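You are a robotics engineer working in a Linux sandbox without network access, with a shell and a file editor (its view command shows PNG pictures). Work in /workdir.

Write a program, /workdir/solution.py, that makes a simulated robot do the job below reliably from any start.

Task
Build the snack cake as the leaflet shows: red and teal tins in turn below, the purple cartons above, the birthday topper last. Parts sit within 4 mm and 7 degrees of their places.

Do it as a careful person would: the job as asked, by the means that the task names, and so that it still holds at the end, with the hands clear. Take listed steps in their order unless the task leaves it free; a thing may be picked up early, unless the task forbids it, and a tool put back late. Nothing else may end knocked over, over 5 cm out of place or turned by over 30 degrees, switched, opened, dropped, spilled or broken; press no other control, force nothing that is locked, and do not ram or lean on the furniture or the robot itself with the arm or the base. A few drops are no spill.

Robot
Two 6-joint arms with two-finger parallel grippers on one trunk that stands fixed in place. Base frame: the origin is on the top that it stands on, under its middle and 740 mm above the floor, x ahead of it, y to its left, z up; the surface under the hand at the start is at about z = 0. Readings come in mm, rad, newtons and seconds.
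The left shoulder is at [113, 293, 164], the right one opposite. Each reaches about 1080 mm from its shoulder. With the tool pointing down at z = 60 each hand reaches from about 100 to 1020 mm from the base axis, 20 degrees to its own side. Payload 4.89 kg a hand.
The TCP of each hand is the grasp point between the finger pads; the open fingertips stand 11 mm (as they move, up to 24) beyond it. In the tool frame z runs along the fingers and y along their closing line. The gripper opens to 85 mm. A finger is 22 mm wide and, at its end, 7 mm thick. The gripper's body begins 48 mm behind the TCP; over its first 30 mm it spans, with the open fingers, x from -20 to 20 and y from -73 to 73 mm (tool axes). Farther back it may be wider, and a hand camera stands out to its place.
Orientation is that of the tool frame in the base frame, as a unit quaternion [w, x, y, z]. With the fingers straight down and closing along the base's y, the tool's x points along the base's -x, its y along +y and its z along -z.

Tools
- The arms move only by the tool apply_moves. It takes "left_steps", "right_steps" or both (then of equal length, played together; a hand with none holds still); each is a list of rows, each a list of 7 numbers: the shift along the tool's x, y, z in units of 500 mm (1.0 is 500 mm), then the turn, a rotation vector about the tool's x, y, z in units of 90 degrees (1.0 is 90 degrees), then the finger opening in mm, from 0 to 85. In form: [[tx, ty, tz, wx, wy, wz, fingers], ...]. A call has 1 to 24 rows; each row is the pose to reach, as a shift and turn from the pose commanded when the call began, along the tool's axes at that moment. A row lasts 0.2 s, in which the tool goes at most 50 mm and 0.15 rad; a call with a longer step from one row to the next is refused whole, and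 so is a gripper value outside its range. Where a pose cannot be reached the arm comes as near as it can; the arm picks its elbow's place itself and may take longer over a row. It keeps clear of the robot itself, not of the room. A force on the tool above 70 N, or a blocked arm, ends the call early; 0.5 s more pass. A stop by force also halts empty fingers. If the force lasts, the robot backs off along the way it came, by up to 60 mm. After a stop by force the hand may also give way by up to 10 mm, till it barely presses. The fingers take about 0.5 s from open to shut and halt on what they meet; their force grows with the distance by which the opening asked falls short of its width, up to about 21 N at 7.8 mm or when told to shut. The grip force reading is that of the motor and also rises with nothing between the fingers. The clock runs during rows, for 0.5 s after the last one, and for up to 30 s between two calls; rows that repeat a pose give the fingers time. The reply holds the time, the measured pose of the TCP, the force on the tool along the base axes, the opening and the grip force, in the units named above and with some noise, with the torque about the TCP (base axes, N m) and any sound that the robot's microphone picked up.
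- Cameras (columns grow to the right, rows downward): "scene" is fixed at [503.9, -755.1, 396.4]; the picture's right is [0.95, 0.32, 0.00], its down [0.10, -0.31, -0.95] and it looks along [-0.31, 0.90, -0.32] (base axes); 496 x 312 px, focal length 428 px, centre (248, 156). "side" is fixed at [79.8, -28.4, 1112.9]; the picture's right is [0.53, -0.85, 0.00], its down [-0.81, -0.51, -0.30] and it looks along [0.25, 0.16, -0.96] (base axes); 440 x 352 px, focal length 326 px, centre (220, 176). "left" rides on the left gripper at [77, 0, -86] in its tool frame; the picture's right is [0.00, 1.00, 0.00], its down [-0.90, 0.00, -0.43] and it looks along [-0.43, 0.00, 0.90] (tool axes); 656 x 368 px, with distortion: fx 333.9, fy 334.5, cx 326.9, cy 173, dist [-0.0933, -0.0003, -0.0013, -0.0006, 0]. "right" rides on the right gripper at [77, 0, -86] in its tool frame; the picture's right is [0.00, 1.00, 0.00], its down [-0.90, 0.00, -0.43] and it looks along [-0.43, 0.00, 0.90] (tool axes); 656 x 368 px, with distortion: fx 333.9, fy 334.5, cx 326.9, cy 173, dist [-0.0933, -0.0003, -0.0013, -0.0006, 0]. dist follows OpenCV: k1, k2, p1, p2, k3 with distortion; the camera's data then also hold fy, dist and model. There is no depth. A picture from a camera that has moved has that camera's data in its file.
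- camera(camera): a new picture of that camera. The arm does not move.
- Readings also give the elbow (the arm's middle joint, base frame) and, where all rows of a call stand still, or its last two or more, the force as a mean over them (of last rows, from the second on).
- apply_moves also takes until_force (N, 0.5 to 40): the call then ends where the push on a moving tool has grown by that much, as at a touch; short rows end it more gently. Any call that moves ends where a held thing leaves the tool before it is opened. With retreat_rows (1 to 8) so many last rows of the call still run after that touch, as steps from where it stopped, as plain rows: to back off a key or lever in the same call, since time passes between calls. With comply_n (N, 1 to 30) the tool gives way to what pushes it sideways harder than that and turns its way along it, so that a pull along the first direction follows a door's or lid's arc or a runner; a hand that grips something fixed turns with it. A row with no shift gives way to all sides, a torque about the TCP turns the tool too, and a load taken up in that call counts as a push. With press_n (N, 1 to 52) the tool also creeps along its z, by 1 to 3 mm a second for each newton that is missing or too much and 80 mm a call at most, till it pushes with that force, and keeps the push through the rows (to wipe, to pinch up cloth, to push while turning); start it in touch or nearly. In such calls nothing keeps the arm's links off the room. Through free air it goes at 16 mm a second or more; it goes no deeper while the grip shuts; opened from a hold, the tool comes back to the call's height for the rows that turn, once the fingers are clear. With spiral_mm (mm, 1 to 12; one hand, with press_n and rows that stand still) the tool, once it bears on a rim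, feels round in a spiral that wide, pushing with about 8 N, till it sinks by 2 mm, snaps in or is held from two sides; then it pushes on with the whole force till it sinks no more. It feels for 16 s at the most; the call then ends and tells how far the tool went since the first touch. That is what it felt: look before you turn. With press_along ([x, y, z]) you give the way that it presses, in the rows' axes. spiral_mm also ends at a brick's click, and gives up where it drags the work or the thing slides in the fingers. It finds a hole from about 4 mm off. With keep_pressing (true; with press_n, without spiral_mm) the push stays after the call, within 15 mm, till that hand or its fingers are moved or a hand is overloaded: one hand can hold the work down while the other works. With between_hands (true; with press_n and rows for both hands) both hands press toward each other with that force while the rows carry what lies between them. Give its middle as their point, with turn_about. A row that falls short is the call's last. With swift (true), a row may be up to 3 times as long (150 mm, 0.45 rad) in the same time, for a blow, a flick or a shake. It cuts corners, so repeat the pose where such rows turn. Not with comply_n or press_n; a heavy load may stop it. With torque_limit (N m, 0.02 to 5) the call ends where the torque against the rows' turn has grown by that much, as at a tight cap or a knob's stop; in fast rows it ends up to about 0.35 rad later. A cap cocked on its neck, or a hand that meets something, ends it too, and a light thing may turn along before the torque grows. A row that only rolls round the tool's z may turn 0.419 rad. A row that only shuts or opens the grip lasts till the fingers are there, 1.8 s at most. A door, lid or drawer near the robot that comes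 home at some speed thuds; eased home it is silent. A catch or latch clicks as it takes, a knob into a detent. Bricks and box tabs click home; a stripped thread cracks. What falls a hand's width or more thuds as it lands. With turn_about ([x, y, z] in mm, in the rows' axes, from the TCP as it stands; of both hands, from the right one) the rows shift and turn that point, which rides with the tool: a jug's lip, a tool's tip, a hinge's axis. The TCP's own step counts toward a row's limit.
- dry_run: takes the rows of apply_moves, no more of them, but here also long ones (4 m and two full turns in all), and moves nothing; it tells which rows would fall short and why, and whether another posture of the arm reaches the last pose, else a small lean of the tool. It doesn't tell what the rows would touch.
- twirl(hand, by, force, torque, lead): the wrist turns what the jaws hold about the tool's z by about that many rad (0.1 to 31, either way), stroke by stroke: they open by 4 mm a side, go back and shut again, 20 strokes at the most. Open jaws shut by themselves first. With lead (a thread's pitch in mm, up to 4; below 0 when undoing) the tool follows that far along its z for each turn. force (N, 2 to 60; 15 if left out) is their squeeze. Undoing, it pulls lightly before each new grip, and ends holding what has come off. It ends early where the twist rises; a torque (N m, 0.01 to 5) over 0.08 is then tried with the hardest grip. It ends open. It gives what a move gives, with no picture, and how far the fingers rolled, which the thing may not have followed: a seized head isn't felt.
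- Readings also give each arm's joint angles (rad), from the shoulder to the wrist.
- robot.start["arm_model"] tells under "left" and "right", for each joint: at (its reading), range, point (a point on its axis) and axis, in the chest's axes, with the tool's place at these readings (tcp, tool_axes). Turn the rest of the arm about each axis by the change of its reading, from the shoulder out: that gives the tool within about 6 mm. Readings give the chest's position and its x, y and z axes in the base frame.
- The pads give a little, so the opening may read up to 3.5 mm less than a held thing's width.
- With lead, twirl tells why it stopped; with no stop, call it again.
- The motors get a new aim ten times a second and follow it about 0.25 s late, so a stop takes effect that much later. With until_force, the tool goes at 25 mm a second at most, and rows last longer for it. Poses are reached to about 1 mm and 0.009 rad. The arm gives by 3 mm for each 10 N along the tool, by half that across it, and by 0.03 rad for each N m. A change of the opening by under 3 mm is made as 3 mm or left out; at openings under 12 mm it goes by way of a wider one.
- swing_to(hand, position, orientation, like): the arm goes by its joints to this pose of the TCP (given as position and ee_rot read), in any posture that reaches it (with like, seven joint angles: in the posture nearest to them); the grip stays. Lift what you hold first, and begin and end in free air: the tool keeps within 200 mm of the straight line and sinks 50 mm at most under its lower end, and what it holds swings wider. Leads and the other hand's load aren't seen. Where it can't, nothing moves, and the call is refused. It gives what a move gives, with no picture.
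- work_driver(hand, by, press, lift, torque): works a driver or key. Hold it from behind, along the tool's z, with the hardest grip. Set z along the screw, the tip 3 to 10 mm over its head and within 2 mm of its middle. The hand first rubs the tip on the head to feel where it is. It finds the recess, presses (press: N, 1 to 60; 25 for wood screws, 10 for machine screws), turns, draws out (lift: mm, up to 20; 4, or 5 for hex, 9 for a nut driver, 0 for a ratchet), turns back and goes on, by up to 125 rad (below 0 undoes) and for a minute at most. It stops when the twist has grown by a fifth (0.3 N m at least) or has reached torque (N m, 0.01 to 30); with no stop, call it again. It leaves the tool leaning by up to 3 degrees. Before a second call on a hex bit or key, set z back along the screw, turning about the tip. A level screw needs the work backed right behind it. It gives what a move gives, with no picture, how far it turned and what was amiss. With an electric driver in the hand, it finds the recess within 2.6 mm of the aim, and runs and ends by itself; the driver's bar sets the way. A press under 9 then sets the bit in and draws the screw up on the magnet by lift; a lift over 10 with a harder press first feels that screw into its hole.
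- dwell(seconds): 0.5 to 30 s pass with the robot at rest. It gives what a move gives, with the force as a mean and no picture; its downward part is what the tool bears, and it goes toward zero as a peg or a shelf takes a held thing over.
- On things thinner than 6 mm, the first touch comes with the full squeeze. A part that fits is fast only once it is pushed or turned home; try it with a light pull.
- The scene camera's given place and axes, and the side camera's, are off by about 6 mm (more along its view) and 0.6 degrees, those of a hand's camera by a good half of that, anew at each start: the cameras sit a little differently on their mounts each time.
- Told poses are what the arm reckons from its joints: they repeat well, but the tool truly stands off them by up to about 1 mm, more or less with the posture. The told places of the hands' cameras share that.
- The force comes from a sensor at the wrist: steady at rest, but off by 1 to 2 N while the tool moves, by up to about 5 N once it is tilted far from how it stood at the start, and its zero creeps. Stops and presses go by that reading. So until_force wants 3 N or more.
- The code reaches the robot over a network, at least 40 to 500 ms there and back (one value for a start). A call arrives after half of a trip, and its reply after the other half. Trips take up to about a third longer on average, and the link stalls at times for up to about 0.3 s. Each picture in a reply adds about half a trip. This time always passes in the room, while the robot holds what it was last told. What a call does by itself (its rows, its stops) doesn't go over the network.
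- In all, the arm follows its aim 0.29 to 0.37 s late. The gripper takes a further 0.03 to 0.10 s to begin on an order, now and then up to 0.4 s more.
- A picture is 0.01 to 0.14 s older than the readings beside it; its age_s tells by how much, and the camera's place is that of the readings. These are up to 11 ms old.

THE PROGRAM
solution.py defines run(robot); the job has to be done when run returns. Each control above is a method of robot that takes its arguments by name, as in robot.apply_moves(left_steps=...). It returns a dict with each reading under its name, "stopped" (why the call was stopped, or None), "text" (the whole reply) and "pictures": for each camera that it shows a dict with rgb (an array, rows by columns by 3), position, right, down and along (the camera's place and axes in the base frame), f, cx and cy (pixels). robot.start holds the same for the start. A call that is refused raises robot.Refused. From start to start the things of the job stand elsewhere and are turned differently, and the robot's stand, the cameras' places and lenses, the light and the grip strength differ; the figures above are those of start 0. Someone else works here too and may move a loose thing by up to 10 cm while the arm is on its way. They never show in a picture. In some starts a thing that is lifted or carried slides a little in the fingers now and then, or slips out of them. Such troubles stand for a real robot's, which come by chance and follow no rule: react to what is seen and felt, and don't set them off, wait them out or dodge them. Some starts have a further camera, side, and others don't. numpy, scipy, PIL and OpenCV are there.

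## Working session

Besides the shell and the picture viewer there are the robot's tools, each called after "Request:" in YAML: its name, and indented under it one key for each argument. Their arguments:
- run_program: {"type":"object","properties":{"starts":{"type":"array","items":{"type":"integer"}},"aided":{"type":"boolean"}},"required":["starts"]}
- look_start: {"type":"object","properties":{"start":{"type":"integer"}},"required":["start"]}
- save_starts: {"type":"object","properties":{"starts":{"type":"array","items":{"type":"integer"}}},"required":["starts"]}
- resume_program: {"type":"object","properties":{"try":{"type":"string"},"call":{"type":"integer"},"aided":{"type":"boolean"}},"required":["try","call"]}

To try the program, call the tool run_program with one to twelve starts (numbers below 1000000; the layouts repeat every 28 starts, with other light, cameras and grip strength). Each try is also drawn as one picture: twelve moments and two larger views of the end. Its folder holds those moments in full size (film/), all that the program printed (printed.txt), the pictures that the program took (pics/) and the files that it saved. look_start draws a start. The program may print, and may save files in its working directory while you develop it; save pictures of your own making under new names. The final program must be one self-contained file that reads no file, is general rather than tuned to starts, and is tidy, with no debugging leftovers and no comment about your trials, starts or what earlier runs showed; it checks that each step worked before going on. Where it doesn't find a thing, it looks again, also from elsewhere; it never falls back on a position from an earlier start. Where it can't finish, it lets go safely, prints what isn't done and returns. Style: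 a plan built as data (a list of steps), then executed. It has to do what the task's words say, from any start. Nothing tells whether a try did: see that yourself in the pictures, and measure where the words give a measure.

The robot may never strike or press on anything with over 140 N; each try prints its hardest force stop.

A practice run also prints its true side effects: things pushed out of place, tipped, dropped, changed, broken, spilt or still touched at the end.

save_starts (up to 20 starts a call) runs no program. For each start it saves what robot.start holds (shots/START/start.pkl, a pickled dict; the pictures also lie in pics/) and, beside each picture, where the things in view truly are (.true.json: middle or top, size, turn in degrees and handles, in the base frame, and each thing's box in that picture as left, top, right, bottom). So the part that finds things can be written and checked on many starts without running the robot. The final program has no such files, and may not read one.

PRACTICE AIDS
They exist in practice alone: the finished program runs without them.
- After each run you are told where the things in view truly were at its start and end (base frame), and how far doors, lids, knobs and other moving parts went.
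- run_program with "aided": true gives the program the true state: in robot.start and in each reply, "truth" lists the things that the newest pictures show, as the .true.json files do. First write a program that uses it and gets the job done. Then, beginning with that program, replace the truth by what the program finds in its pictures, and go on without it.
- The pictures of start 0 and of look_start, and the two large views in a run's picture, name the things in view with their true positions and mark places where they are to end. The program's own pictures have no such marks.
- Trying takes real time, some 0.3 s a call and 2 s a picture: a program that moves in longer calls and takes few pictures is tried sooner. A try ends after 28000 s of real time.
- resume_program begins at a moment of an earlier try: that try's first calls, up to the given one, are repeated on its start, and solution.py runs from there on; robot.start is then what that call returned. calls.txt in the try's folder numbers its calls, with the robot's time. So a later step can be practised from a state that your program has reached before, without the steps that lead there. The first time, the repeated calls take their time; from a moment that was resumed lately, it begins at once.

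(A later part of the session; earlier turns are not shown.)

```bash
cd /workdir; cat src/47_track.py src/50_arm.py src/60_grips.py
```

```text
# ---------------------------------------------------------------- following a part in the fingers

IN_HAND = np.array([3, 0.4, 5, 0.006, 0.1, 0.01])
SLIDES = np.array([(x, 0, z, 0, turn, 0) for x in np.arange(-7.5, 8, 1.5) for z in range(-16, 17, 2)
                   for turn in np.arange(-0.28, 0.3, 0.04)])
COARSE, FINE = 2.6, 1.1


def relief(view, blur):
    """The pattern of a picture, freed from light and shade."""
    free = view.free.astype(np.float32)
    image = cv2.transform(np.log(view.rgb + np.float32(12)), CHANNELS) * free[..., None]
    fine, coarse = (cv2.GaussianBlur(image, (0, 0), size)
                    / (cv2.GaussianBlur(free, (0, 0), size)[..., None] + 1e-3) for size in (blur, 2.5 * blur))
    return np.tanh(12 * (fine - coarse)) * free[..., None]


def sampled(image, pixels):
    """Values of an image between its pixels, for rows of places."""
    return cv2.remap(image, pixels.astype(np.float32), None, cv2.INTER_LINEAR)


def agreement(values, pattern):
    return (values * pattern).sum((1, 2)) / np.sqrt((values ** 2).sum((1, 2)) * (pattern ** 2).sum() + 1)


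def in_sight(eye, points, scene):
    """Which points have no thing of the scene before or close beside them."""
    solids = [replace(s, half=s.half + 1.5) for thing in scene for s in thing.solids("hull")]
    far = norm(points - eye, axis=1)
    return cast(eye, (points - eye) / far[:, None], solids)[0] > far


class Portrait:
    """How a part looked as it was gripped; by this its slides in the fingers are measured."""

    def __init__(self, view, thing, scene):
        self.blind = is_blind(thing.kind, inverse(thing.pose) @ view.tool)
        x, y = np.mgrid[-1:1:0.004, -0.5:0.6:0.004].reshape(2, -1)
        rays = np.c_[x, y, np.ones(len(x))] @ view.pose[:3, :3].T
        rays /= norm(rays, axis=1, keepdims=True)
        depth = cast(view.eye, rays, thing.solids("looks"))[0]
        points = view.eye + (rays * depth[:, None])[depth < np.inf]
        points = points[in_sight(view.eye, points, scene) & (view.lookup(view.free, view.pixels(points)) > 0)]
        points = points[::len(points) // 30000 + 1]
        self.patterns = {blur: sampled(relief(view, blur), view.pixels(points)[None])[0]
                         for blur in (COARSE, FINE)}
        vivid = np.argsort(-norm(self.patterns[FINE], axis=1))[:np.clip(len(points) // 2, 600, 3000)]
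        self.points = carried(inverse(thing.pose), points[vivid])
        self.patterns = {blur: pattern[vivid] for blur, pattern in self.patterns.items()}

    def match(self, view, grip, scene):
        """The part's pose in the tool's frame now, and from 0 to 1 how well the picture agrees."""
        seen = in_sight(view.eye, carried(view.tool @ grip, self.points), scene)
        if self.blind or seen.sum() < 150:
            return grip, float(self.blind)
        points = carried(grip, self.points[seen])
        images = {blur: relief(view, blur) for blur in self.patterns}
        patterns = {blur: pattern[seen] for blur, pattern in self.patterns.items()}

        def shown(blur, moves, few=slice(None)):
            turns = Rotation.from_rotvec(moves[:, 3:]).as_matrix().transpose(0, 2, 1)
            moved = carried(view.tool, points[few] @ turns + moves[:, None, :3])
            return sampled(images[blur], view.pixels(moved))

        def refined(move):
            probes = np.vstack([np.zeros(6), np.diag([0.2, 0.2, 0.3, 0.003, 0.003, 0.006])])
            for blur in (COARSE,) * 5 * bool(move.any()) + (FINE,) * 6:
                here, *near = shown(blur, move + probes).reshape(7, -1)
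                rows, misfit = (near - here).T * IN_HAND / probes.sum(0), patterns[blur].ravel() - here
                weight = 0.5 / (1 + (misfit / 0.3) ** 2)
                move = move + IN_HAND * np.linalg.solve(rows.T * weight @ rows + np.eye(6),
                                                        rows.T @ (weight * misfit) - move / IN_HAND)
            return move

        few = slice(None, None, len(points) // 500 + 1)
        votes = agreement(shown(COARSE, SLIDES, few), patterns[COARSE][few])
        still = np.zeros(6)
        moves = np.array([still, *map(refined, (still, *SLIDES[np.argsort(-votes)[:3]]))])
        scores = agreement(shown(FINE, moves), patterns[FINE])
        best = np.argmin((1.05 - scores) * (1 + 0.25 * np.minimum(norm(moves / IN_HAND, axis=1), 1) ** 0.5))
        return nudged(pose(), moves[best]) @ grip, float(scores[best])
# ---------------------------------------------------------------- moving the arms

ROOM_FROM, ROOM_TO = np.array([-480, -720, -99]), np.array([672, 1100, 690])
TRAVEL_ROOM, SNUG_ROOM, NO_POSTURE = 14.0, 2.0, -999.0
LIMB_ROOM, SELF_ROOM = np.array([2.0, 4, 10, 10]), 12.0
FIRM_SQUEEZE, SPARE_OPENING = 8.0, 14.0
FELT, LIGHT_GRIP, RECOGNISED = 0.45, 1.9, 0.27
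CARRYING_PACE = 24.0
JOINT_WEIGHTS = np.array([50, 40, 30, 20, 20, 8])
AIM_GRAIN = np.array([0.6, 0.6, 0.6, 0.005, 0.005, 0.005])


class Trouble(Exception):
    """Something did not go as it should; the message says what."""


def nearest(solids, centres, radii, cap=40.0):
    """Distance, up to cap, of spheres (n, m, 3) with radii (m) from the nearest solid."""
    points, radii = centres.reshape(-1, 3), np.tile(radii, len(centres))
    gaps = np.full(len(points), cap, float)
    for solid in solids:
        extent = abs(solid.frame[:3, :3]) @ solid.half + cap
        near = np.flatnonzero(abs(points[:, 2] - solid.frame[2, 3]) < extent[2] + radii)
        near = near[(abs(points[near, :2] - solid.frame[:2, 3]) - extent[:2]).max(1) < radii[near]]
        gaps[near] = np.minimum(gaps[near], solid.distance(points[near]) - radii[near])
    return gaps.reshape(centres.shape[:2])


def passable(margins, room):
    """How many postures in a row can be passed; a margin that begins too small has to grow."""
    needed = np.minimum((room, room, 0, 0), margins[:1] - 1 + np.arange(len(margins))[:, None])
    blocked = ((margins < needed) | (margins == NO_POSTURE)).any(1)
    return blocked.argmax() if blocked.any() else len(margins)


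def stretch(start, goal):
    """Close-set postures on the joints' straight way from start to goal."""
    return np.linspace(start, goal, int(abs(goal - start) @ JOINT_WEIGHTS) + 2)


def rod(a, b, radius):
    x, y, z = b - a
    turn = Rotation.from_euler("ZY", (math.atan2(y, x), math.atan2(math.hypot(x, y), z)))
    return drum(2 * radius, -radius, norm(b - a) + radius, at=pose(a, turn.as_matrix()))


class Arm:
    """One arm with its hand and camera. While it carries load, grip is the load's pose in it."""

    def __init__(self, cell, side):
        self.cell, self.side = cell, side
        self.linkage = Linkage(cell.reading["arm_model"][side], cell.reading["chest position"])
        self.camera, self.views, self.misses = Camera(), [], []
        self.aim, self.opening, self.span = self.pose, WIDE_OPEN, WIDE_OPEN
        self.load = self.grip = self.portrait = None
        self.tracked = False

    def read(self, name):
        return np.array(self.cell.reading[f"{self.side}_{name}"], float)

    @property
    def pose(self):
        turn = Rotation.from_quat(np.roll(self.read("ee_rot"), -1))
        return pose(self.read("position"), turn.as_matrix())

    @property
    def joints(self):
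        return np.delete(self.read("joint angles"), 2)

    @property
    def gap(self):
        return float(np.clip(self.read("finger_gap"), 0, WIDE_OPEN))

    @property
    def other(self):
        return next(arm for arm in self.cell.arms if arm.side != self.side)

    def solids(self, q):
        tools, rods = self.linkage.layout(q)
        return ([rod(*ends, radius + SELF_ROOM) for ends, radius in zip(rods[0], ROD_RADII)]
                + [box(190, 180, -150, 35, at=tools[0] @ pose((20, 0, 0)))])

    def beads(self, q, gap, cargo=None):
        """Centres (n, m, 3), radii and limbs of spheres that cover the arm, its hand and cargo."""
        tools, rods = self.linkage.layout(q)
        centres, radii, limb = rod_beads(rods)
        hand = hand_beads(gap)
        if cargo is not None:
            hand = np.vstack([hand, np.c_[cargo, np.zeros(len(cargo))]])
        placed = hand[:, :3] @ tools[:, :3, :3].transpose(0, 2, 1) + tools[:, None, :3, 3]
        return np.hstack([centres, placed]), np.r_[radii, hand[:, 3]], np.r_[limb, [HAND] * len(hand)]

    def margins(self, q, gap=None, cargo=None, ignore=None, alone=False, floor=0.0):
        """For each posture, four measures of room.

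        They are: from the hand with its cargo points to the things, and to the floor; what the
        links have to spare from the things, and the whole arm from the robot and the walls.
        With alone, the other arm is taken to have made way.
        """
        result, real = np.full((len(q), 4), NO_POSTURE), ~np.isnan(q).any(1)
        if not real.any():
            return result
        rods = self.linkage.layout(q[real])[1]
        centres, radii, limb = self.beads(q[real], self.span if gap is None else gap, cargo)
        gaps = nearest(self.cell.obstacles(ignore, self.load), centres, radii)
        heights, hand = centres[..., 2] - radii, limb == HAND
        links = np.minimum(gaps, heights)[:, ~hand] - LIMB_ROOM[limb[~hand]]
        spare = [np.minimum(centres - ROOM_FROM, ROOM_TO - centres).min(2) - radii]
        other = self.other.linkage.foot + ([] if alone else self.other.solids(self.other.joints))
        for body, far in ((self.cell.fixtures + other, limb >= UPPER), (self.linkage.foot, limb >= WRIST)):
            spare.append(nearest(body, centres[:, far], radii[far]) - SELF_ROOM)
        for k in np.flatnonzero(ROD_LIMBS < WRIST):
            far = limb >= max(ROD_LIMBS[k] + 2, WRIST)
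            apart = rod_distance(centres[:, far], rods[:, k, 0], rods[:, k, 1])
            spare.append(apart - radii[far] - ROD_RADII[k] - SELF_ROOM)
        result[real] = np.c_[gaps[:, hand].min(1), heights[:, hand].min(1) - floor,
                             links.min(1), np.hstack(spare).min(1)]
        return result

    def room(self, q, *details, **named):
        """The hand's room in each posture; negative where the rest of the arm has none."""
        hand, rest = self.margins(q, *details, **named).reshape(-1, 2, 2).min(2).T
        return np.where(rest < 0, rest, hand)

    def cargo(self):
        if self.load is None:
            return None
        return carried(self.grip, np.vstack([s.skin() for s in self.load.kind.hull]))

    def travel_room(self, q):
        """The room for travelling, which is done above anything that may stand on the table."""
        return self.room(q, cargo=self.cargo(), floor=self.cell.clutter_height())

    def advance(self, start, goal):
        """The postures on the joints' straight way from start to goal, as far as it is free."""
        q = stretch(start, goal)
        margins = self.margins(q, cargo=self.cargo(), floor=self.cell.clutter_height())
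        margins[np.isnan(self.linkage.joints(self.linkage.layout(q)[0])).any(1)] = NO_POSTURE
        return q[:passable(margins, TRAVEL_ROOM)]

    def joins(self, start, goal):
        way = self.advance(start, goal)
        return len(way) > 0 and np.allclose(way[-1], goal)

    def detour(self, starts, goals):
        """Postures that lead from one of starts to one of goals, by two growing random trees."""
        rng, trees = np.random.default_rng(0), ([[q] for q in starts], [[q] for q in goals])

        def grow(tree, target):
            path = min(tree, key=lambda p: abs(p[-1] - target) @ JOINT_WEIGHTS)
            way = self.advance(path[-1], target)
            if len(way) > 1:
                tree.append(path + [way[-1] if np.allclose(way[-1], target) else way[len(way) // 2]])
                return tree[-1]
            return path

        for k in range(300):
            target = starts[-1] + rng.random(6) * (goals[-1] - starts[-1]) + rng.normal(0, 0.4, 6)
            one = grow(trees[k % 2], target)
            two = grow(trees[1 - k % 2], one[-1])
            if np.allclose(one[-1], two[-1]):
                path = (one + two[-2::-1])[::-1 if k % 2 else 1]
                for index in range(len(path) - 2, 0, -1):
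                    if self.joins(path[index - 1], path[index + 1]):
                        del path[index]
                return path
        raise Trouble(f"the {self.side} arm has no free way")

    def exits(self, start, cramped=False):
        """Postures on a straight way up from a pose, from which the hand can travel.

        With cramped, if there are none, the highest one in which it is free of the things.
        """
        out, highest = (start[:3, 3] - self.linkage.shoulder) * (1, 1, 0), np.zeros((0, 6))
        for way in (UP, -start[:3, 2], UP + 0.25 * out / norm(out), UP + 0.6 * out / norm(out)):
            q = self.linkage.joints([shifted(start, far * way) for far in range(0, 330, 10)])
            q = q[:passable(self.margins(q, cargo=None if way is UP else self.cargo()), SNUG_ROOM)]
            free = q[self.travel_room(q) >= TRAVEL_ROOM]
            if len(free):
                return free
            if cramped and not len(highest):
                highest = q[self.margins(q, cargo=self.cargo())[:, 0] >= SNUG_ROOM][-1:]
        return highest

    def shut_pans(self, things):
        """The turns of the shoulder at which it would brush one of the things."""
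        q = np.tile(self.joints, (120, 1))
        q[:, 0] = np.linspace(*self.linkage.limits[0], len(q))
        centres, radii, limb = rod_beads(self.linkage.layout(q)[1])
        solids, low = [solid for thing in things for solid in thing.solids("hull")], limb == SHOULDER
        return q[nearest(solids, centres[:, low], radii[low]).min(1) < LIMB_ROOM[SHOULDER], 0]

    def free_pans(self):
        """The range through which the shoulder can turn."""
        shut, now = self.shut_pans(self.cell.things), self.joints[0]
        return max(shut[shut < now - 0.06], default=-9), min(shut[shut > now + 0.06], default=9)

    def route(self, start, goal):
        """Legs between two poses: straight out, across by the joints, and straight in."""
        starts, goals = self.exits(start, True), self.exits(goal)
        if not (len(starts) and len(goals)) or self.room(self.linkage.joints(goal))[0] < -1:
            raise Trouble(f"the {self.side} arm can't reach")
        heights = [self.linkage.layout(q)[0][:, 2, 3] for q in (starts, goals)]
        for height in (0, max(heights[0][0], heights[1][0]), 220, 270, 320, 360):
            path = [q[abs(z - height).argmin()] for q, z in zip((starts, goals), heights)]
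            if self.joins(*path):
                break
        else:
            path = self.detour(starts[::3], goals[::3])
        legs = [list(self.linkage.layout(stretch(a, b))[0]) for a, b in zip(path, path[1:])]
        return [between(start, legs[0][0]), *legs, between(legs[-1][-1], goal)]

    def rows(self, poses, opening):
        steps = np.array([change(pose(), inverse(self.aim) @ T) for T in poses])
        rows = np.c_[steps[:, :3] / 500, steps[:, 3:] / (np.pi / 2), [max(opening, 0)] * len(steps)]
        return {self.side + "_steps": rows.tolist()}

    def rehearse(self, legs, opening):
        """Whether the robot's own check lets the arm pass along the legs."""
        poses = [leg[len(leg) * k // 3 - 1] for leg in legs if len(leg) > 2 for k in (1, 2, 3)]
        try:
            verdict = self.cell.robot.dry_run(**self.rows(poses[:24], opening))["text"]
        except self.cell.robot.Refused:
            log("noway refused")
            return True
        if "fall short" in verdict: log("noway dry", len(poses), verdict[:200])
        return "fall short" not in verdict

    def play(self, poses, **options):
        """Runs one row for each pose; returns why the call was stopped, if it was."""
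        try:
            self.cell.reading = self.cell.robot.apply_moves(**self.rows(poses, self.opening), **options)
        except self.cell.robot.Refused as refusal:
            raise Trouble(f"a move was refused: {refusal}") from refusal
        stopped = self.cell.reading["stopped"]
        self.aim = self.pose if stopped or "press_n" in options else poses[-1]
        return stopped

    def follow(self, legs, pace=42.0, **options):
        """Goes along legs of close-set poses, coming to rest at the end of each.

        Returns whether it got to the end; only with until_force it may stop before.
        """
        rows, last, pace = [], self.aim, min(pace, CARRYING_PACE) if self.load else pace
        for leg in legs:
            if len(leg) < 2 or abs(change(leg[0], leg[-1]) * (1, 1, 1, 99, 99, 99)).max() < 0.01:
                continue
            for here, ahead in zip(leg, leg[1:]):
                step = change(last, ahead)
                if norm(step[:3]) > pace or norm(step[3:]) > min(pace / 80, 0.14):
                    rows, last = rows + [here], here
            rows, last = rows + [leg[-1]] * 3, leg[-1]
        for k in range(0, len(rows), 21):
            stopped = self.play(rows[k:k + 21], **options)
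            if stopped and "until_force" in options:
                log("  stop", k, stopped[:90])
                return False
            if stopped:
                raise Trouble(f"the {self.side} arm was stopped: {stopped}")
        off = change(self.pose, self.aim)
        self.aim = nudged(self.pose, np.clip(off, -AIM_GRAIN, AIM_GRAIN))
        if norm(off[:3]) > 4 or norm(off[3:]) > 0.04:
            self.misses.append(last)
            raise Trouble(f"the {self.side} arm fell short")
        return True

    def go(self, goal):
        self.follow(self.route(self.aim, goal))

    def open_among(self, poses):
        return np.reshape(poses, (-1, 4, 4))[self.travel_room(self.linkage.joints(poses)) >= TRAVEL_ROOM]

    def go_to_any(self, goals):
        """Goes to the first of the poses that is free and has a free way, if there is one."""
        for goal in self.open_among(goals)[:4]:
            try:
                legs = self.route(self.aim, goal)
            except Trouble:
                continue
            return self.follow(legs)
        return False

    def perches(self):
        """Postures to wait in, with the hand high above the table."""
        low, high = np.clip(self.free_pans(), -2.3, 1.2)
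        return np.array([(pan, lift, bend, lift + bend, np.pi / 2, 0)
                         for pan in np.linspace(low + 0.08, high - 0.08, 11)
                         for lift, bend in ((0, 1.65), (-0.3, 1.9), (-0.55, 2.05))])

    def retire(self):
        """Goes to the nearest perch that is well away from all things."""
        q = self.perches()
        q = q[self.travel_room(q) > 2 * TRAVEL_ROOM]
        self.go_to_any(self.linkage.layout(q[np.argsort(abs(q - self.joints) @ JOINT_WEIGHTS)])[0])

    def make_way(self, poses):
        """Goes aside from where the other arm will be at these tool poses, if it can."""
        busy = self.other.linkage.joints(poses)
        busy = busy[~np.isnan(busy).any(1)]
        passing = (busy + np.vstack([self.other.joints, busy])[:-1]) / 2
        centres, radii, _ = self.other.beads(np.vstack([busy, passing]), WIDE_OPEN)
        q = self.perches()
        q = np.vstack([self.joints, q[self.travel_room(q) >= TRAVEL_ROOM]])
        apart = np.array([nearest(self.solids(posture), centres, radii, 110) for posture in q])
        cost = norm(110 - apart.min(1), axis=1) + abs(q - q[0]) @ JOINT_WEIGHTS
        cost[apart[:, :len(busy)].min((1, 2), initial=99) < SELF_ROOM] = np.inf
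        better = np.argsort(cost)[:(cost < cost[0]).sum()]
        return self.go_to_any(self.linkage.layout(q)[0][better]) or cost[0] < np.inf

    def glide(self, goals, pace=25.0, **options):
        """Goes straight from each pose to the next."""
        legs = [between(a, b, min(8.0, pace / 3)) for a, b in zip([self.aim, *goals], goals)]
        return self.follow(legs, pace, **options)

    def withdraw(self):
        """Lifts the hand from among the things."""
        for q in self.exits(self.aim, True)[:1]:
            self.glide(self.linkage.layout(q)[0], 42)

    def fingers(self, opening):
        self.opening = opening
        self.play([self.aim] * 2)
        self.span = self.gap

    def close_on(self, width, soft):
        """Grips, and tells whether it holds a thing that wide. A soft one is crept up on."""
        under = 1.0 if soft else FIRM_SQUEEZE
        self.fingers(width - under)
        for attempt in range(12 * soft):
            force = self.read("grasp_force")
            log("  touch", under, self.gap, force)
            if force > LIGHT_GRIP - attempt / 12:
                break
            under += 0.25 if force < FELT else 0.08
            self.fingers(width + 4)
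            self.fingers(width - under)
        log("  gap", self.gap, self.read("grasp_force"))
        return self.holds() and abs(self.gap + 1 - width) < 3.5

    def holds(self):
        return self.read("grasp_force") > FELT and self.gap > max(self.span - 2.5, 2)

    def let_go(self):
        self.load = None
        self.fingers(min(self.gap + SPARE_OPENING, WIDE_OPEN))

    def outlook(self):
        """A view with nothing but the fingers in it, to judge where to look from."""
        picture = self.cell.robot.start["pictures"][self.side]
        return View(picture, self.camera, self.gap, np.zeros((0, 4)))

    def look(self):
        """Takes a picture with this hand's camera, and measures in it how the load is held."""
        beads = []
        for arm in self.cell.arms:
            centres, radii, limb = arm.beads(arm.joints, arm.gap)
            beads.append(np.c_[centres[0], radii + 8][(limb < HAND) | (arm is not self)])
        picture = self.cell.robot.camera(camera=self.side)["pictures"][self.side]
        self.views.append(View(picture, self.camera, self.gap, np.vstack(beads)))
        if self.load:
            grip, score = self.portrait.match(self.views[-1], self.grip, self.cell.besides(self.load))
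            log("  load", score, change(self.grip, grip), self.read("grasp_force"))
            self.tracked = score > RECOGNISED and self.holds()
            self.grip = grip if self.tracked else self.grip
            self.load.pose = self.views[-1].tool @ self.grip
        return self.views[-1]
# ---------------------------------------------------------------- choosing grips

TILTS = (0, 15, 23, 30, 38, 45, 53, 60, 75, 90)


@dataclass
class Grasp:
    """A way to take a thing: tool is the tool's pose in the thing's frame."""
    cost: float
    arm: Arm
    thing: Thing
    tool: np.ndarray
    width: float
    seat: np.ndarray = None


def alike(kind):
    """The turns about its z that leave a kind looking the same."""
    return [pose(turn=spin("z", a)) for a in range(0, 360, int(kind.period) or 15)]


def is_blind(kind, tool):
    """Whether the hand's camera, at this tool pose in a slender thing's frame, sees it end on."""
    return max(norm(carried(tool, CAMERA[:3, 3])[:2]), kind.tell.half[0]) < 42


def holds(thing, tilt):
    """(cost, tool pose in the thing's frame, width) of the holds with this tilt, either way."""
    kind = thing.kind
    backs = (0, 5, 10, 15, 20)[:5 if thing.fallen and not kind.tell.round else 3]
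    for (turn, width, height, aside), lean_by, back in itertools.product(kind.holds, {tilt, -tilt}, backs):
        if thing.fallen and aside:
            continue
        height = thing.fallen and kind.middle or height
        tool = pose((aside, 0, height), spin("z", turn) @ TOOL_DOWN @ spin("y", lean_by))
        tool = tool @ pose((0, 0, PAD_LENGTH / 2 - fingertip(width) - back))
        cost = (tilt + 3 * abs(lean_by - kind.tilt)) / 15 + back / 5 + abs(aside) / 2
        yield cost + 12 * is_blind(kind, tool), tool, width


def strain(arm, tools, width, thing, pans):
    """How awkward it is to stand at each tool pose and to work the fingers there."""
    tools = np.array(tools)
    q = arm.linkage.joints(tools)
    q[(q[:, 0] < pans[0]) | (q[:, 0] > pans[1])] = np.nan
    room = arm.room(q, width + SPARE_OPENING, alone=True)
    left = room >= SNUG_ROOM
    room[left] = np.minimum(room[left], arm.room(q[left], width, ignore=thing, alone=True))
    cost = 12 / np.maximum(room, 1) + (q[:, 5] / 2.2) ** 4 + (q[:, 2] - 1.8) ** 2
    cost += np.maximum(-tools[:, 1, 3] * np.sign(arm.linkage.shoulder[1]), 0) / 150
    cost += 8 * (norm((tools[:, :3, 3] - arm.other.linkage.shoulder)[:, :2], axis=1) < 280)
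    for miss in arm.misses:
        cost += 20 * (norm((tools - miss)[:, :3] * (1, 1, 1, 0.02), axis=(1, 2)) < 0.8)
    return np.where(room >= SNUG_ROOM, cost, np.inf)


def grasps(arms, thing, seat):
    """The ways for one of the arms to take a thing and to set it on seat, the best first."""
    kind, found = thing.kind, []
    turns, pans = alike(kind), {arm: arm.free_pans() for arm in arms}
    swing = np.array([[abs(wrapped(heading(seat @ b) - heading(thing.pose @ a))) for b in turns]
                      for a in turns])
    swing = swing / 180 + 20 * kind.faced * (swing > 90)
    for tilt, later in zip(TILTS, TILTS[1:] + (180,)):
        for (cost, tool, width), arm in itertools.product(holds(thing, tilt), arms):
            taking = strain(arm, [thing.pose @ t @ tool for t in turns], width, thing, pans[arm])
            if taking.min() == np.inf:
                continue
            setting = strain(arm, [seat @ t @ tool for t in turns], width, thing, pans[arm])
            total = cost + taking[:, None] + setting + swing
            a, b = np.unravel_index(total.argmin(), total.shape)
            if total[a, b] < np.inf:
                found.append(Grasp(total[a, b], arm, thing, turns[a] @ tool, width,
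                                   seat @ turns[b] @ inverse(turns[a])))
        found.sort(key=lambda grasp: grasp.cost)
        while found and found[0].cost < 3 + min(cost for cost, _, _ in holds(thing, later)):
            yield found.pop(0)
    yield from found
```

```bash
cd /workdir; cat src/70_cell.py src/80_plan.py
```

```text
# ---------------------------------------------------------------- looking at the table

STAND = Kind("mast foot", MAST_FOOT, MAST_FOOT, None, 360)
FAR_SIDE = box(240, 1700, 0, 285, at=pose((580, 200, 0)))
CLUTTER_HEIGHT, PAN_DRIFT = 102.0, 0.08


class Cell:
    """The robot, and what it knows of the things on the table.

    lost lists the things that have to be found: their kind, and where they last were if known.
    witnesses are the views in which they were missed.
    """

    def __init__(self, robot, kinds):
        self.robot, self.reading = robot, robot.start
        self.things, self.lost = [Thing(STAND, pose())], [Thing(kind, None) for kind in kinds]
        self.fixtures = [MAST] + [drum(100, -50, 50, at=pose(picture["position"]))
                                  for name, picture in robot.start["pictures"].items()
                                  if name not in ("left", "right")]
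        self.arms = [Arm(self, side) for side in ("left", "right")]
        self.random, self.witnesses = np.random.default_rng(0), []

    def all(self, kind):
        return [thing for thing in self.things if thing.kind is kind]

    def besides(self, thing):
        return [other for other in self.things if other is not thing]

    def nearest_arm(self, point):
        return min(self.arms, key=lambda arm: norm(arm.linkage.shoulder - point))

    def clutter_height(self):
        """How high a thing may stand where none is known to be."""
        tops = [solid.skin(50)[:, 2].max() for thing in self.lost if thing.pose is not None
                and thing.kind is not LEAFLET for solid in thing.solids("hull")]
        return max([CLUTTER_HEIGHT, *tops])

    def obstacles(self, *ignored):
        """The solids to keep clear of; till the leaflet is found, all room that it might take up."""
        solids = [s for thing in self.things if thing not in ignored for s in thing.solids("hull")]
        return solids if self.all(LEAFLET) else solids + [FAR_SIDE]

    def lose(self, thing, view=None):
        self.things.remove(thing)
        self.lost.append(thing)
        self.witnesses = [view] if view else []

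    def detect(self, views, fallen):
        """Finds lost things in the views, the large ones first."""
        absent = []
        for thing in sorted(self.lost, key=lambda t: -t.kind.tell.half.max()):
            if thing.kind in absent:
                continue
            found = find(thing.kind, views, self.things, fallen)
            if not found and len(views) > 3 and thing.kind.holds and thing.pose is not None:
                found = find_astray(thing.kind, views[-5:], self.things, thing.pose[:3, 3])
            if not found:
                absent.append(thing.kind)
                continue
            thing.pose, thing.astray = found.pose, found.astray
            self.lost.remove(thing)
            self.things.append(thing)
            if thing.kind is TOPPER and not (thing.fallen or thing.astray):
                self.things = [other for other in self.things if other.kind is not HOLDER]
                self.things.append(Thing(HOLDER, shifted(thing.pose, -TOPPER.foot * UP)))

    def scout(self, merit):
        """Takes a picture from a posture near at hand; merit rates the views that they would give."""
        offers = []
        for arm in self.arms:
            low, high = np.clip(np.clip(arm.free_pans(), -1.6, 1.1),
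                                *arm.linkage.limits[0] + (PAN_DRIFT, -PAN_DRIFT))
            q = self.random.uniform((low, -0.8, 1.2, -0.7, 1.05, -2.4), (high, 0.4, 2.3, 0.7, 2.1, 2.4), (500, 6))
            q[:, 3] += q[:, 1] + q[:, 2]
            outlook, own = arm.outlook(), []
            for goal in arm.open_among(arm.linkage.layout(q)[0])[:120]:
                travel = abs(arm.linkage.joints(goal)[0] - arm.joints) @ JOINT_WEIGHTS
                own.append((merit(outlook.imagined(goal)) / (1200 * bool(arm.load) + 400 + travel), arm, goal))
            offers += heapq.nlargest(6, own, key=lambda offer: offer[0])
        for _, arm, goal in sorted(offers, key=lambda offer: -offer[0]):
            try:
                legs = arm.route(arm.aim, goal)
            except Trouble:
                continue
            arm.follow(legs)
            return arm, arm.look()
        raise Trouble("there is no place to look from")

    def scan(self, spots, interest):
        """Takes the picture that shows most of the interesting spots; lowers their interest."""
        arm, view = self.scout(lambda view: view.clarity(spots) @ interest)
        interest *= 1 - 0.7 * view.clarity(spots) - 0.2 * arm.outlook().imagined(view.tool).clarity(spots)
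        return view

    def close_up(self, point):
        return self.scout(lambda view: view.clarity(point[None])[0] / norm(view.eye - point) ** 2)[1]

    def survey(self):
        """The first look round. The shoulders stay put, as a thing may stand in their way."""
        spots, views = table_grid(25), []
        hands = np.mean([arm.aim[:3, 3] for arm in self.arms], 0) * (0.5, 1, 0)
        interest = np.exp(-(norm((spots - hands) * (1.5, 1, 0), axis=1) / 700) ** 2)
        limits = [arm.linkage.limits.copy() for arm in self.arms]
        try:
            for arm in self.arms:
                arm.linkage.limits[0] = arm.joints[0] + (-PAN_DRIFT - 0.02, PAN_DRIFT + 0.02)
            for count in (8, 3, 3):
                views += [self.scan(spots, interest) for _ in range(count)]
                for arm in self.arms:
                    arm.camera.balance(arm.views or [arm.look()])
                self.detect(views, False)
                if not self.lost:
                    break
        finally:
            for arm, saved in zip(self.arms, limits):
                arm.linkage.limits = saved

    def search(self):
        """Looks for the lost things, first where they last were and then all over the table."""
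        spots, views, self.witnesses = table_grid(25), self.witnesses, []
        interest, sought = np.full(len(spots), 0.01), list(self.lost)
        for thing in self.lost:
            if thing.pose is not None:
                interest += 1 / (1 + (norm((spots - thing.pose[:3, 3])[:, :2], axis=1) / 130) ** 4)
        for count in (1, 1, 2, 3, 4, 4):
            views += [self.scan(spots, interest) for _ in range(count)]
            for view in views[-count:]:
                self.review(view)
            self.detect(views[-8:], True)
            if not self.lost:
                break
        for thing in self.all(CARTON):
            if thing in sought and thing.fallen:
                self.orient(thing)
        if self.lost:
            raise Trouble("can't find the " + " or the ".join(thing.kind.name for thing in self.lost))

    def orient(self, carton):
        """Tells a fallen carton's top from its foot."""
        evidence = 0.0
        for _ in range(5):
            view = self.scout(lambda view: carton_face(view, carton)[1])[1]
            self.measure(carton, view)
            evidence += right_way_up(view, carton)
            log("  print", evidence, carton_face(view, carton)[1])
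            if abs(evidence) > 0.12:
                break
        if evidence < 0:
            carton.pose = carton.pose @ pose(62 * UP, spin("y", 180))

    def measure(self, thing, view, slack=ON_TABLE, reach=14):
        """Sets a thing's pose right, if a view shows it well enough."""
        holders = [holder for holder in self.all(HOLDER) if thing.kind is TOPPER
                   and norm(holder.pose[:3, 3] - thing.pose[:3, 3]) < 10]
        trial = Thing(TOPPER_IN_HOLDER if holders else thing.kind, thing.pose)
        scene = [other for other in self.besides(thing) if other not in holders]
        share, count = fit([trial], [view], scene, ASTRAY if thing.astray else slack, reach=reach)
        log("  see", thing.kind.name, (share, count), change(thing.pose, trial.pose))
        if share < 0.45 * min(reach / 10, 1) or count < 30:
            return False
        for holder in holders:
            holder.pose = shifted(trial.pose, -TOPPER.foot * UP)
        thing.pose = trial.pose
        return True

    def review(self, view, near=None):
        """Notes which parts have left their places; returns those near a point, measured anew."""
        measured = []
        for thing in list(self.things):
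            if not thing.kind.holds or any(thing is arm.load for arm in self.arms):
                continue
            if near is not None and norm((thing.pose[:3, 3] - near)[:2]) < 150 and self.measure(thing, view):
                measured.append(thing)
            elif is_gone(thing, view, self.things):
                log("gone", thing.kind.name, thing.pose[:3, 3])
                self.lose(thing, view)
        return measured

    def vantage(self, arm, thing, near):
        """A picture of a thing from a pose above near that shows much of it."""
        offsets = itertools.product((0, -50, 50, 110), (0, -60, 60, -120, 120), (0, 40, 90, 130))
        ahead = spin("z", heading(near @ pose(turn=spin("z", 90))) - 90)
        goals, merits = arm.open_among([shifted(near, ahead @ by) for by in offsets]), []
        outlook = arm.outlook()
        for goal in goals:
            if arm.load:
                arm.load.pose = goal @ arm.grip
            points = outlook.imagined(goal).edges(thing, self.things)[0]
            merits.append(math.log(len(points) + 1) - norm(change(near, goal)[:3]) / 150)
        if not arm.go_to_any(goals[np.argsort(merits)[::-1]]):
            raise Trouble(f"the {arm.side} arm has no place to look from")
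        return arm.look()

    def calibrate(self, arm):
        """Learns how a camera sits on its hand, by turning the hand over a large part."""
        large = [t for t in self.things if t.kind.tell in (BOARD.tell, MIDDLE_TIER.tell)]
        target = min(large, key=lambda t: abs(norm(t.pose[:3, 3] - arm.linkage.shoulder) - 520))
        x, y, _ = target.pose[:3, 3] - arm.linkage.shoulder
        above = target.pose[:3, 3] + 145 * UP
        goals = [pose(above + rise * UP, spin("z", math.degrees(math.atan2(y, x)) + turn) @ TOOL_DOWN)
                 for turn, rise in ((0, 110), (-115, 0), (0, 0), (115, 0))]
        arm.other.make_way(goals)
        views = []
        for goal in goals:
            if arm.go_to_any([shifted(goal, rise * UP) for rise in (0, 40, 80)]):
                views.append(arm.look())
        for reach in (8, 5):
            score = fit(large + self.all(TOP_TIER), views + arm.views[:4], self.things, ON_TABLE / 2,
                        reach=reach, mount_slack=MOUNT_SLACK)
        log("mount", arm.side, len(views), score, np.round(change(pose(), arm.camera.mount) * (1, 1, 1, 1e3, 1e3, 1e3), 1))
# ---------------------------------------------------------------- the plan

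@dataclass(eq=False)
class Step:
    """Set a part on its base. Steps of one stage may come in any order.

    seat: its pose in the base's frame; depth: how far it goes in;
    tip: by how many degrees it is tipped to find its socket, if it is too soft to feel for it;
    play: by how many degrees it can be turned in its seat;
    part: once it sits, the part in the board's frame.
    """
    stage: int
    kind: Kind
    base: Kind
    seat: np.ndarray
    depth: float
    tip: float = 0.0
    play: float = 0.0
    part: Thing = None


def make_plan():
    return [
        Step(1, PILLAR, BOARD, pose(16 * UP), depth=22),
        *(Step(2, TEAL_TIN if k % 2 else RED_TIN, BOARD, around(68, angle, 16), depth=10.5, tip=12)
          for k, angle in enumerate(TIN_ANGLES)),
        Step(3, MIDDLE_TIER, PILLAR, pose(89.7 * UP), depth=14, play=1.5),
        *(Step(4, CARTON, MIDDLE_TIER, around(50, angle, 6) @ around(0, 90), depth=10, tip=10)
          for angle in CARTON_ANGLES),
        Step(5, TOP_TIER, MIDDLE_TIER, pose(69.6 * UP), depth=13, play=1.5),
        Step(6, TOPPER, TOP_TIER, pose(20 * UP), depth=24, play=10),
    ]
```

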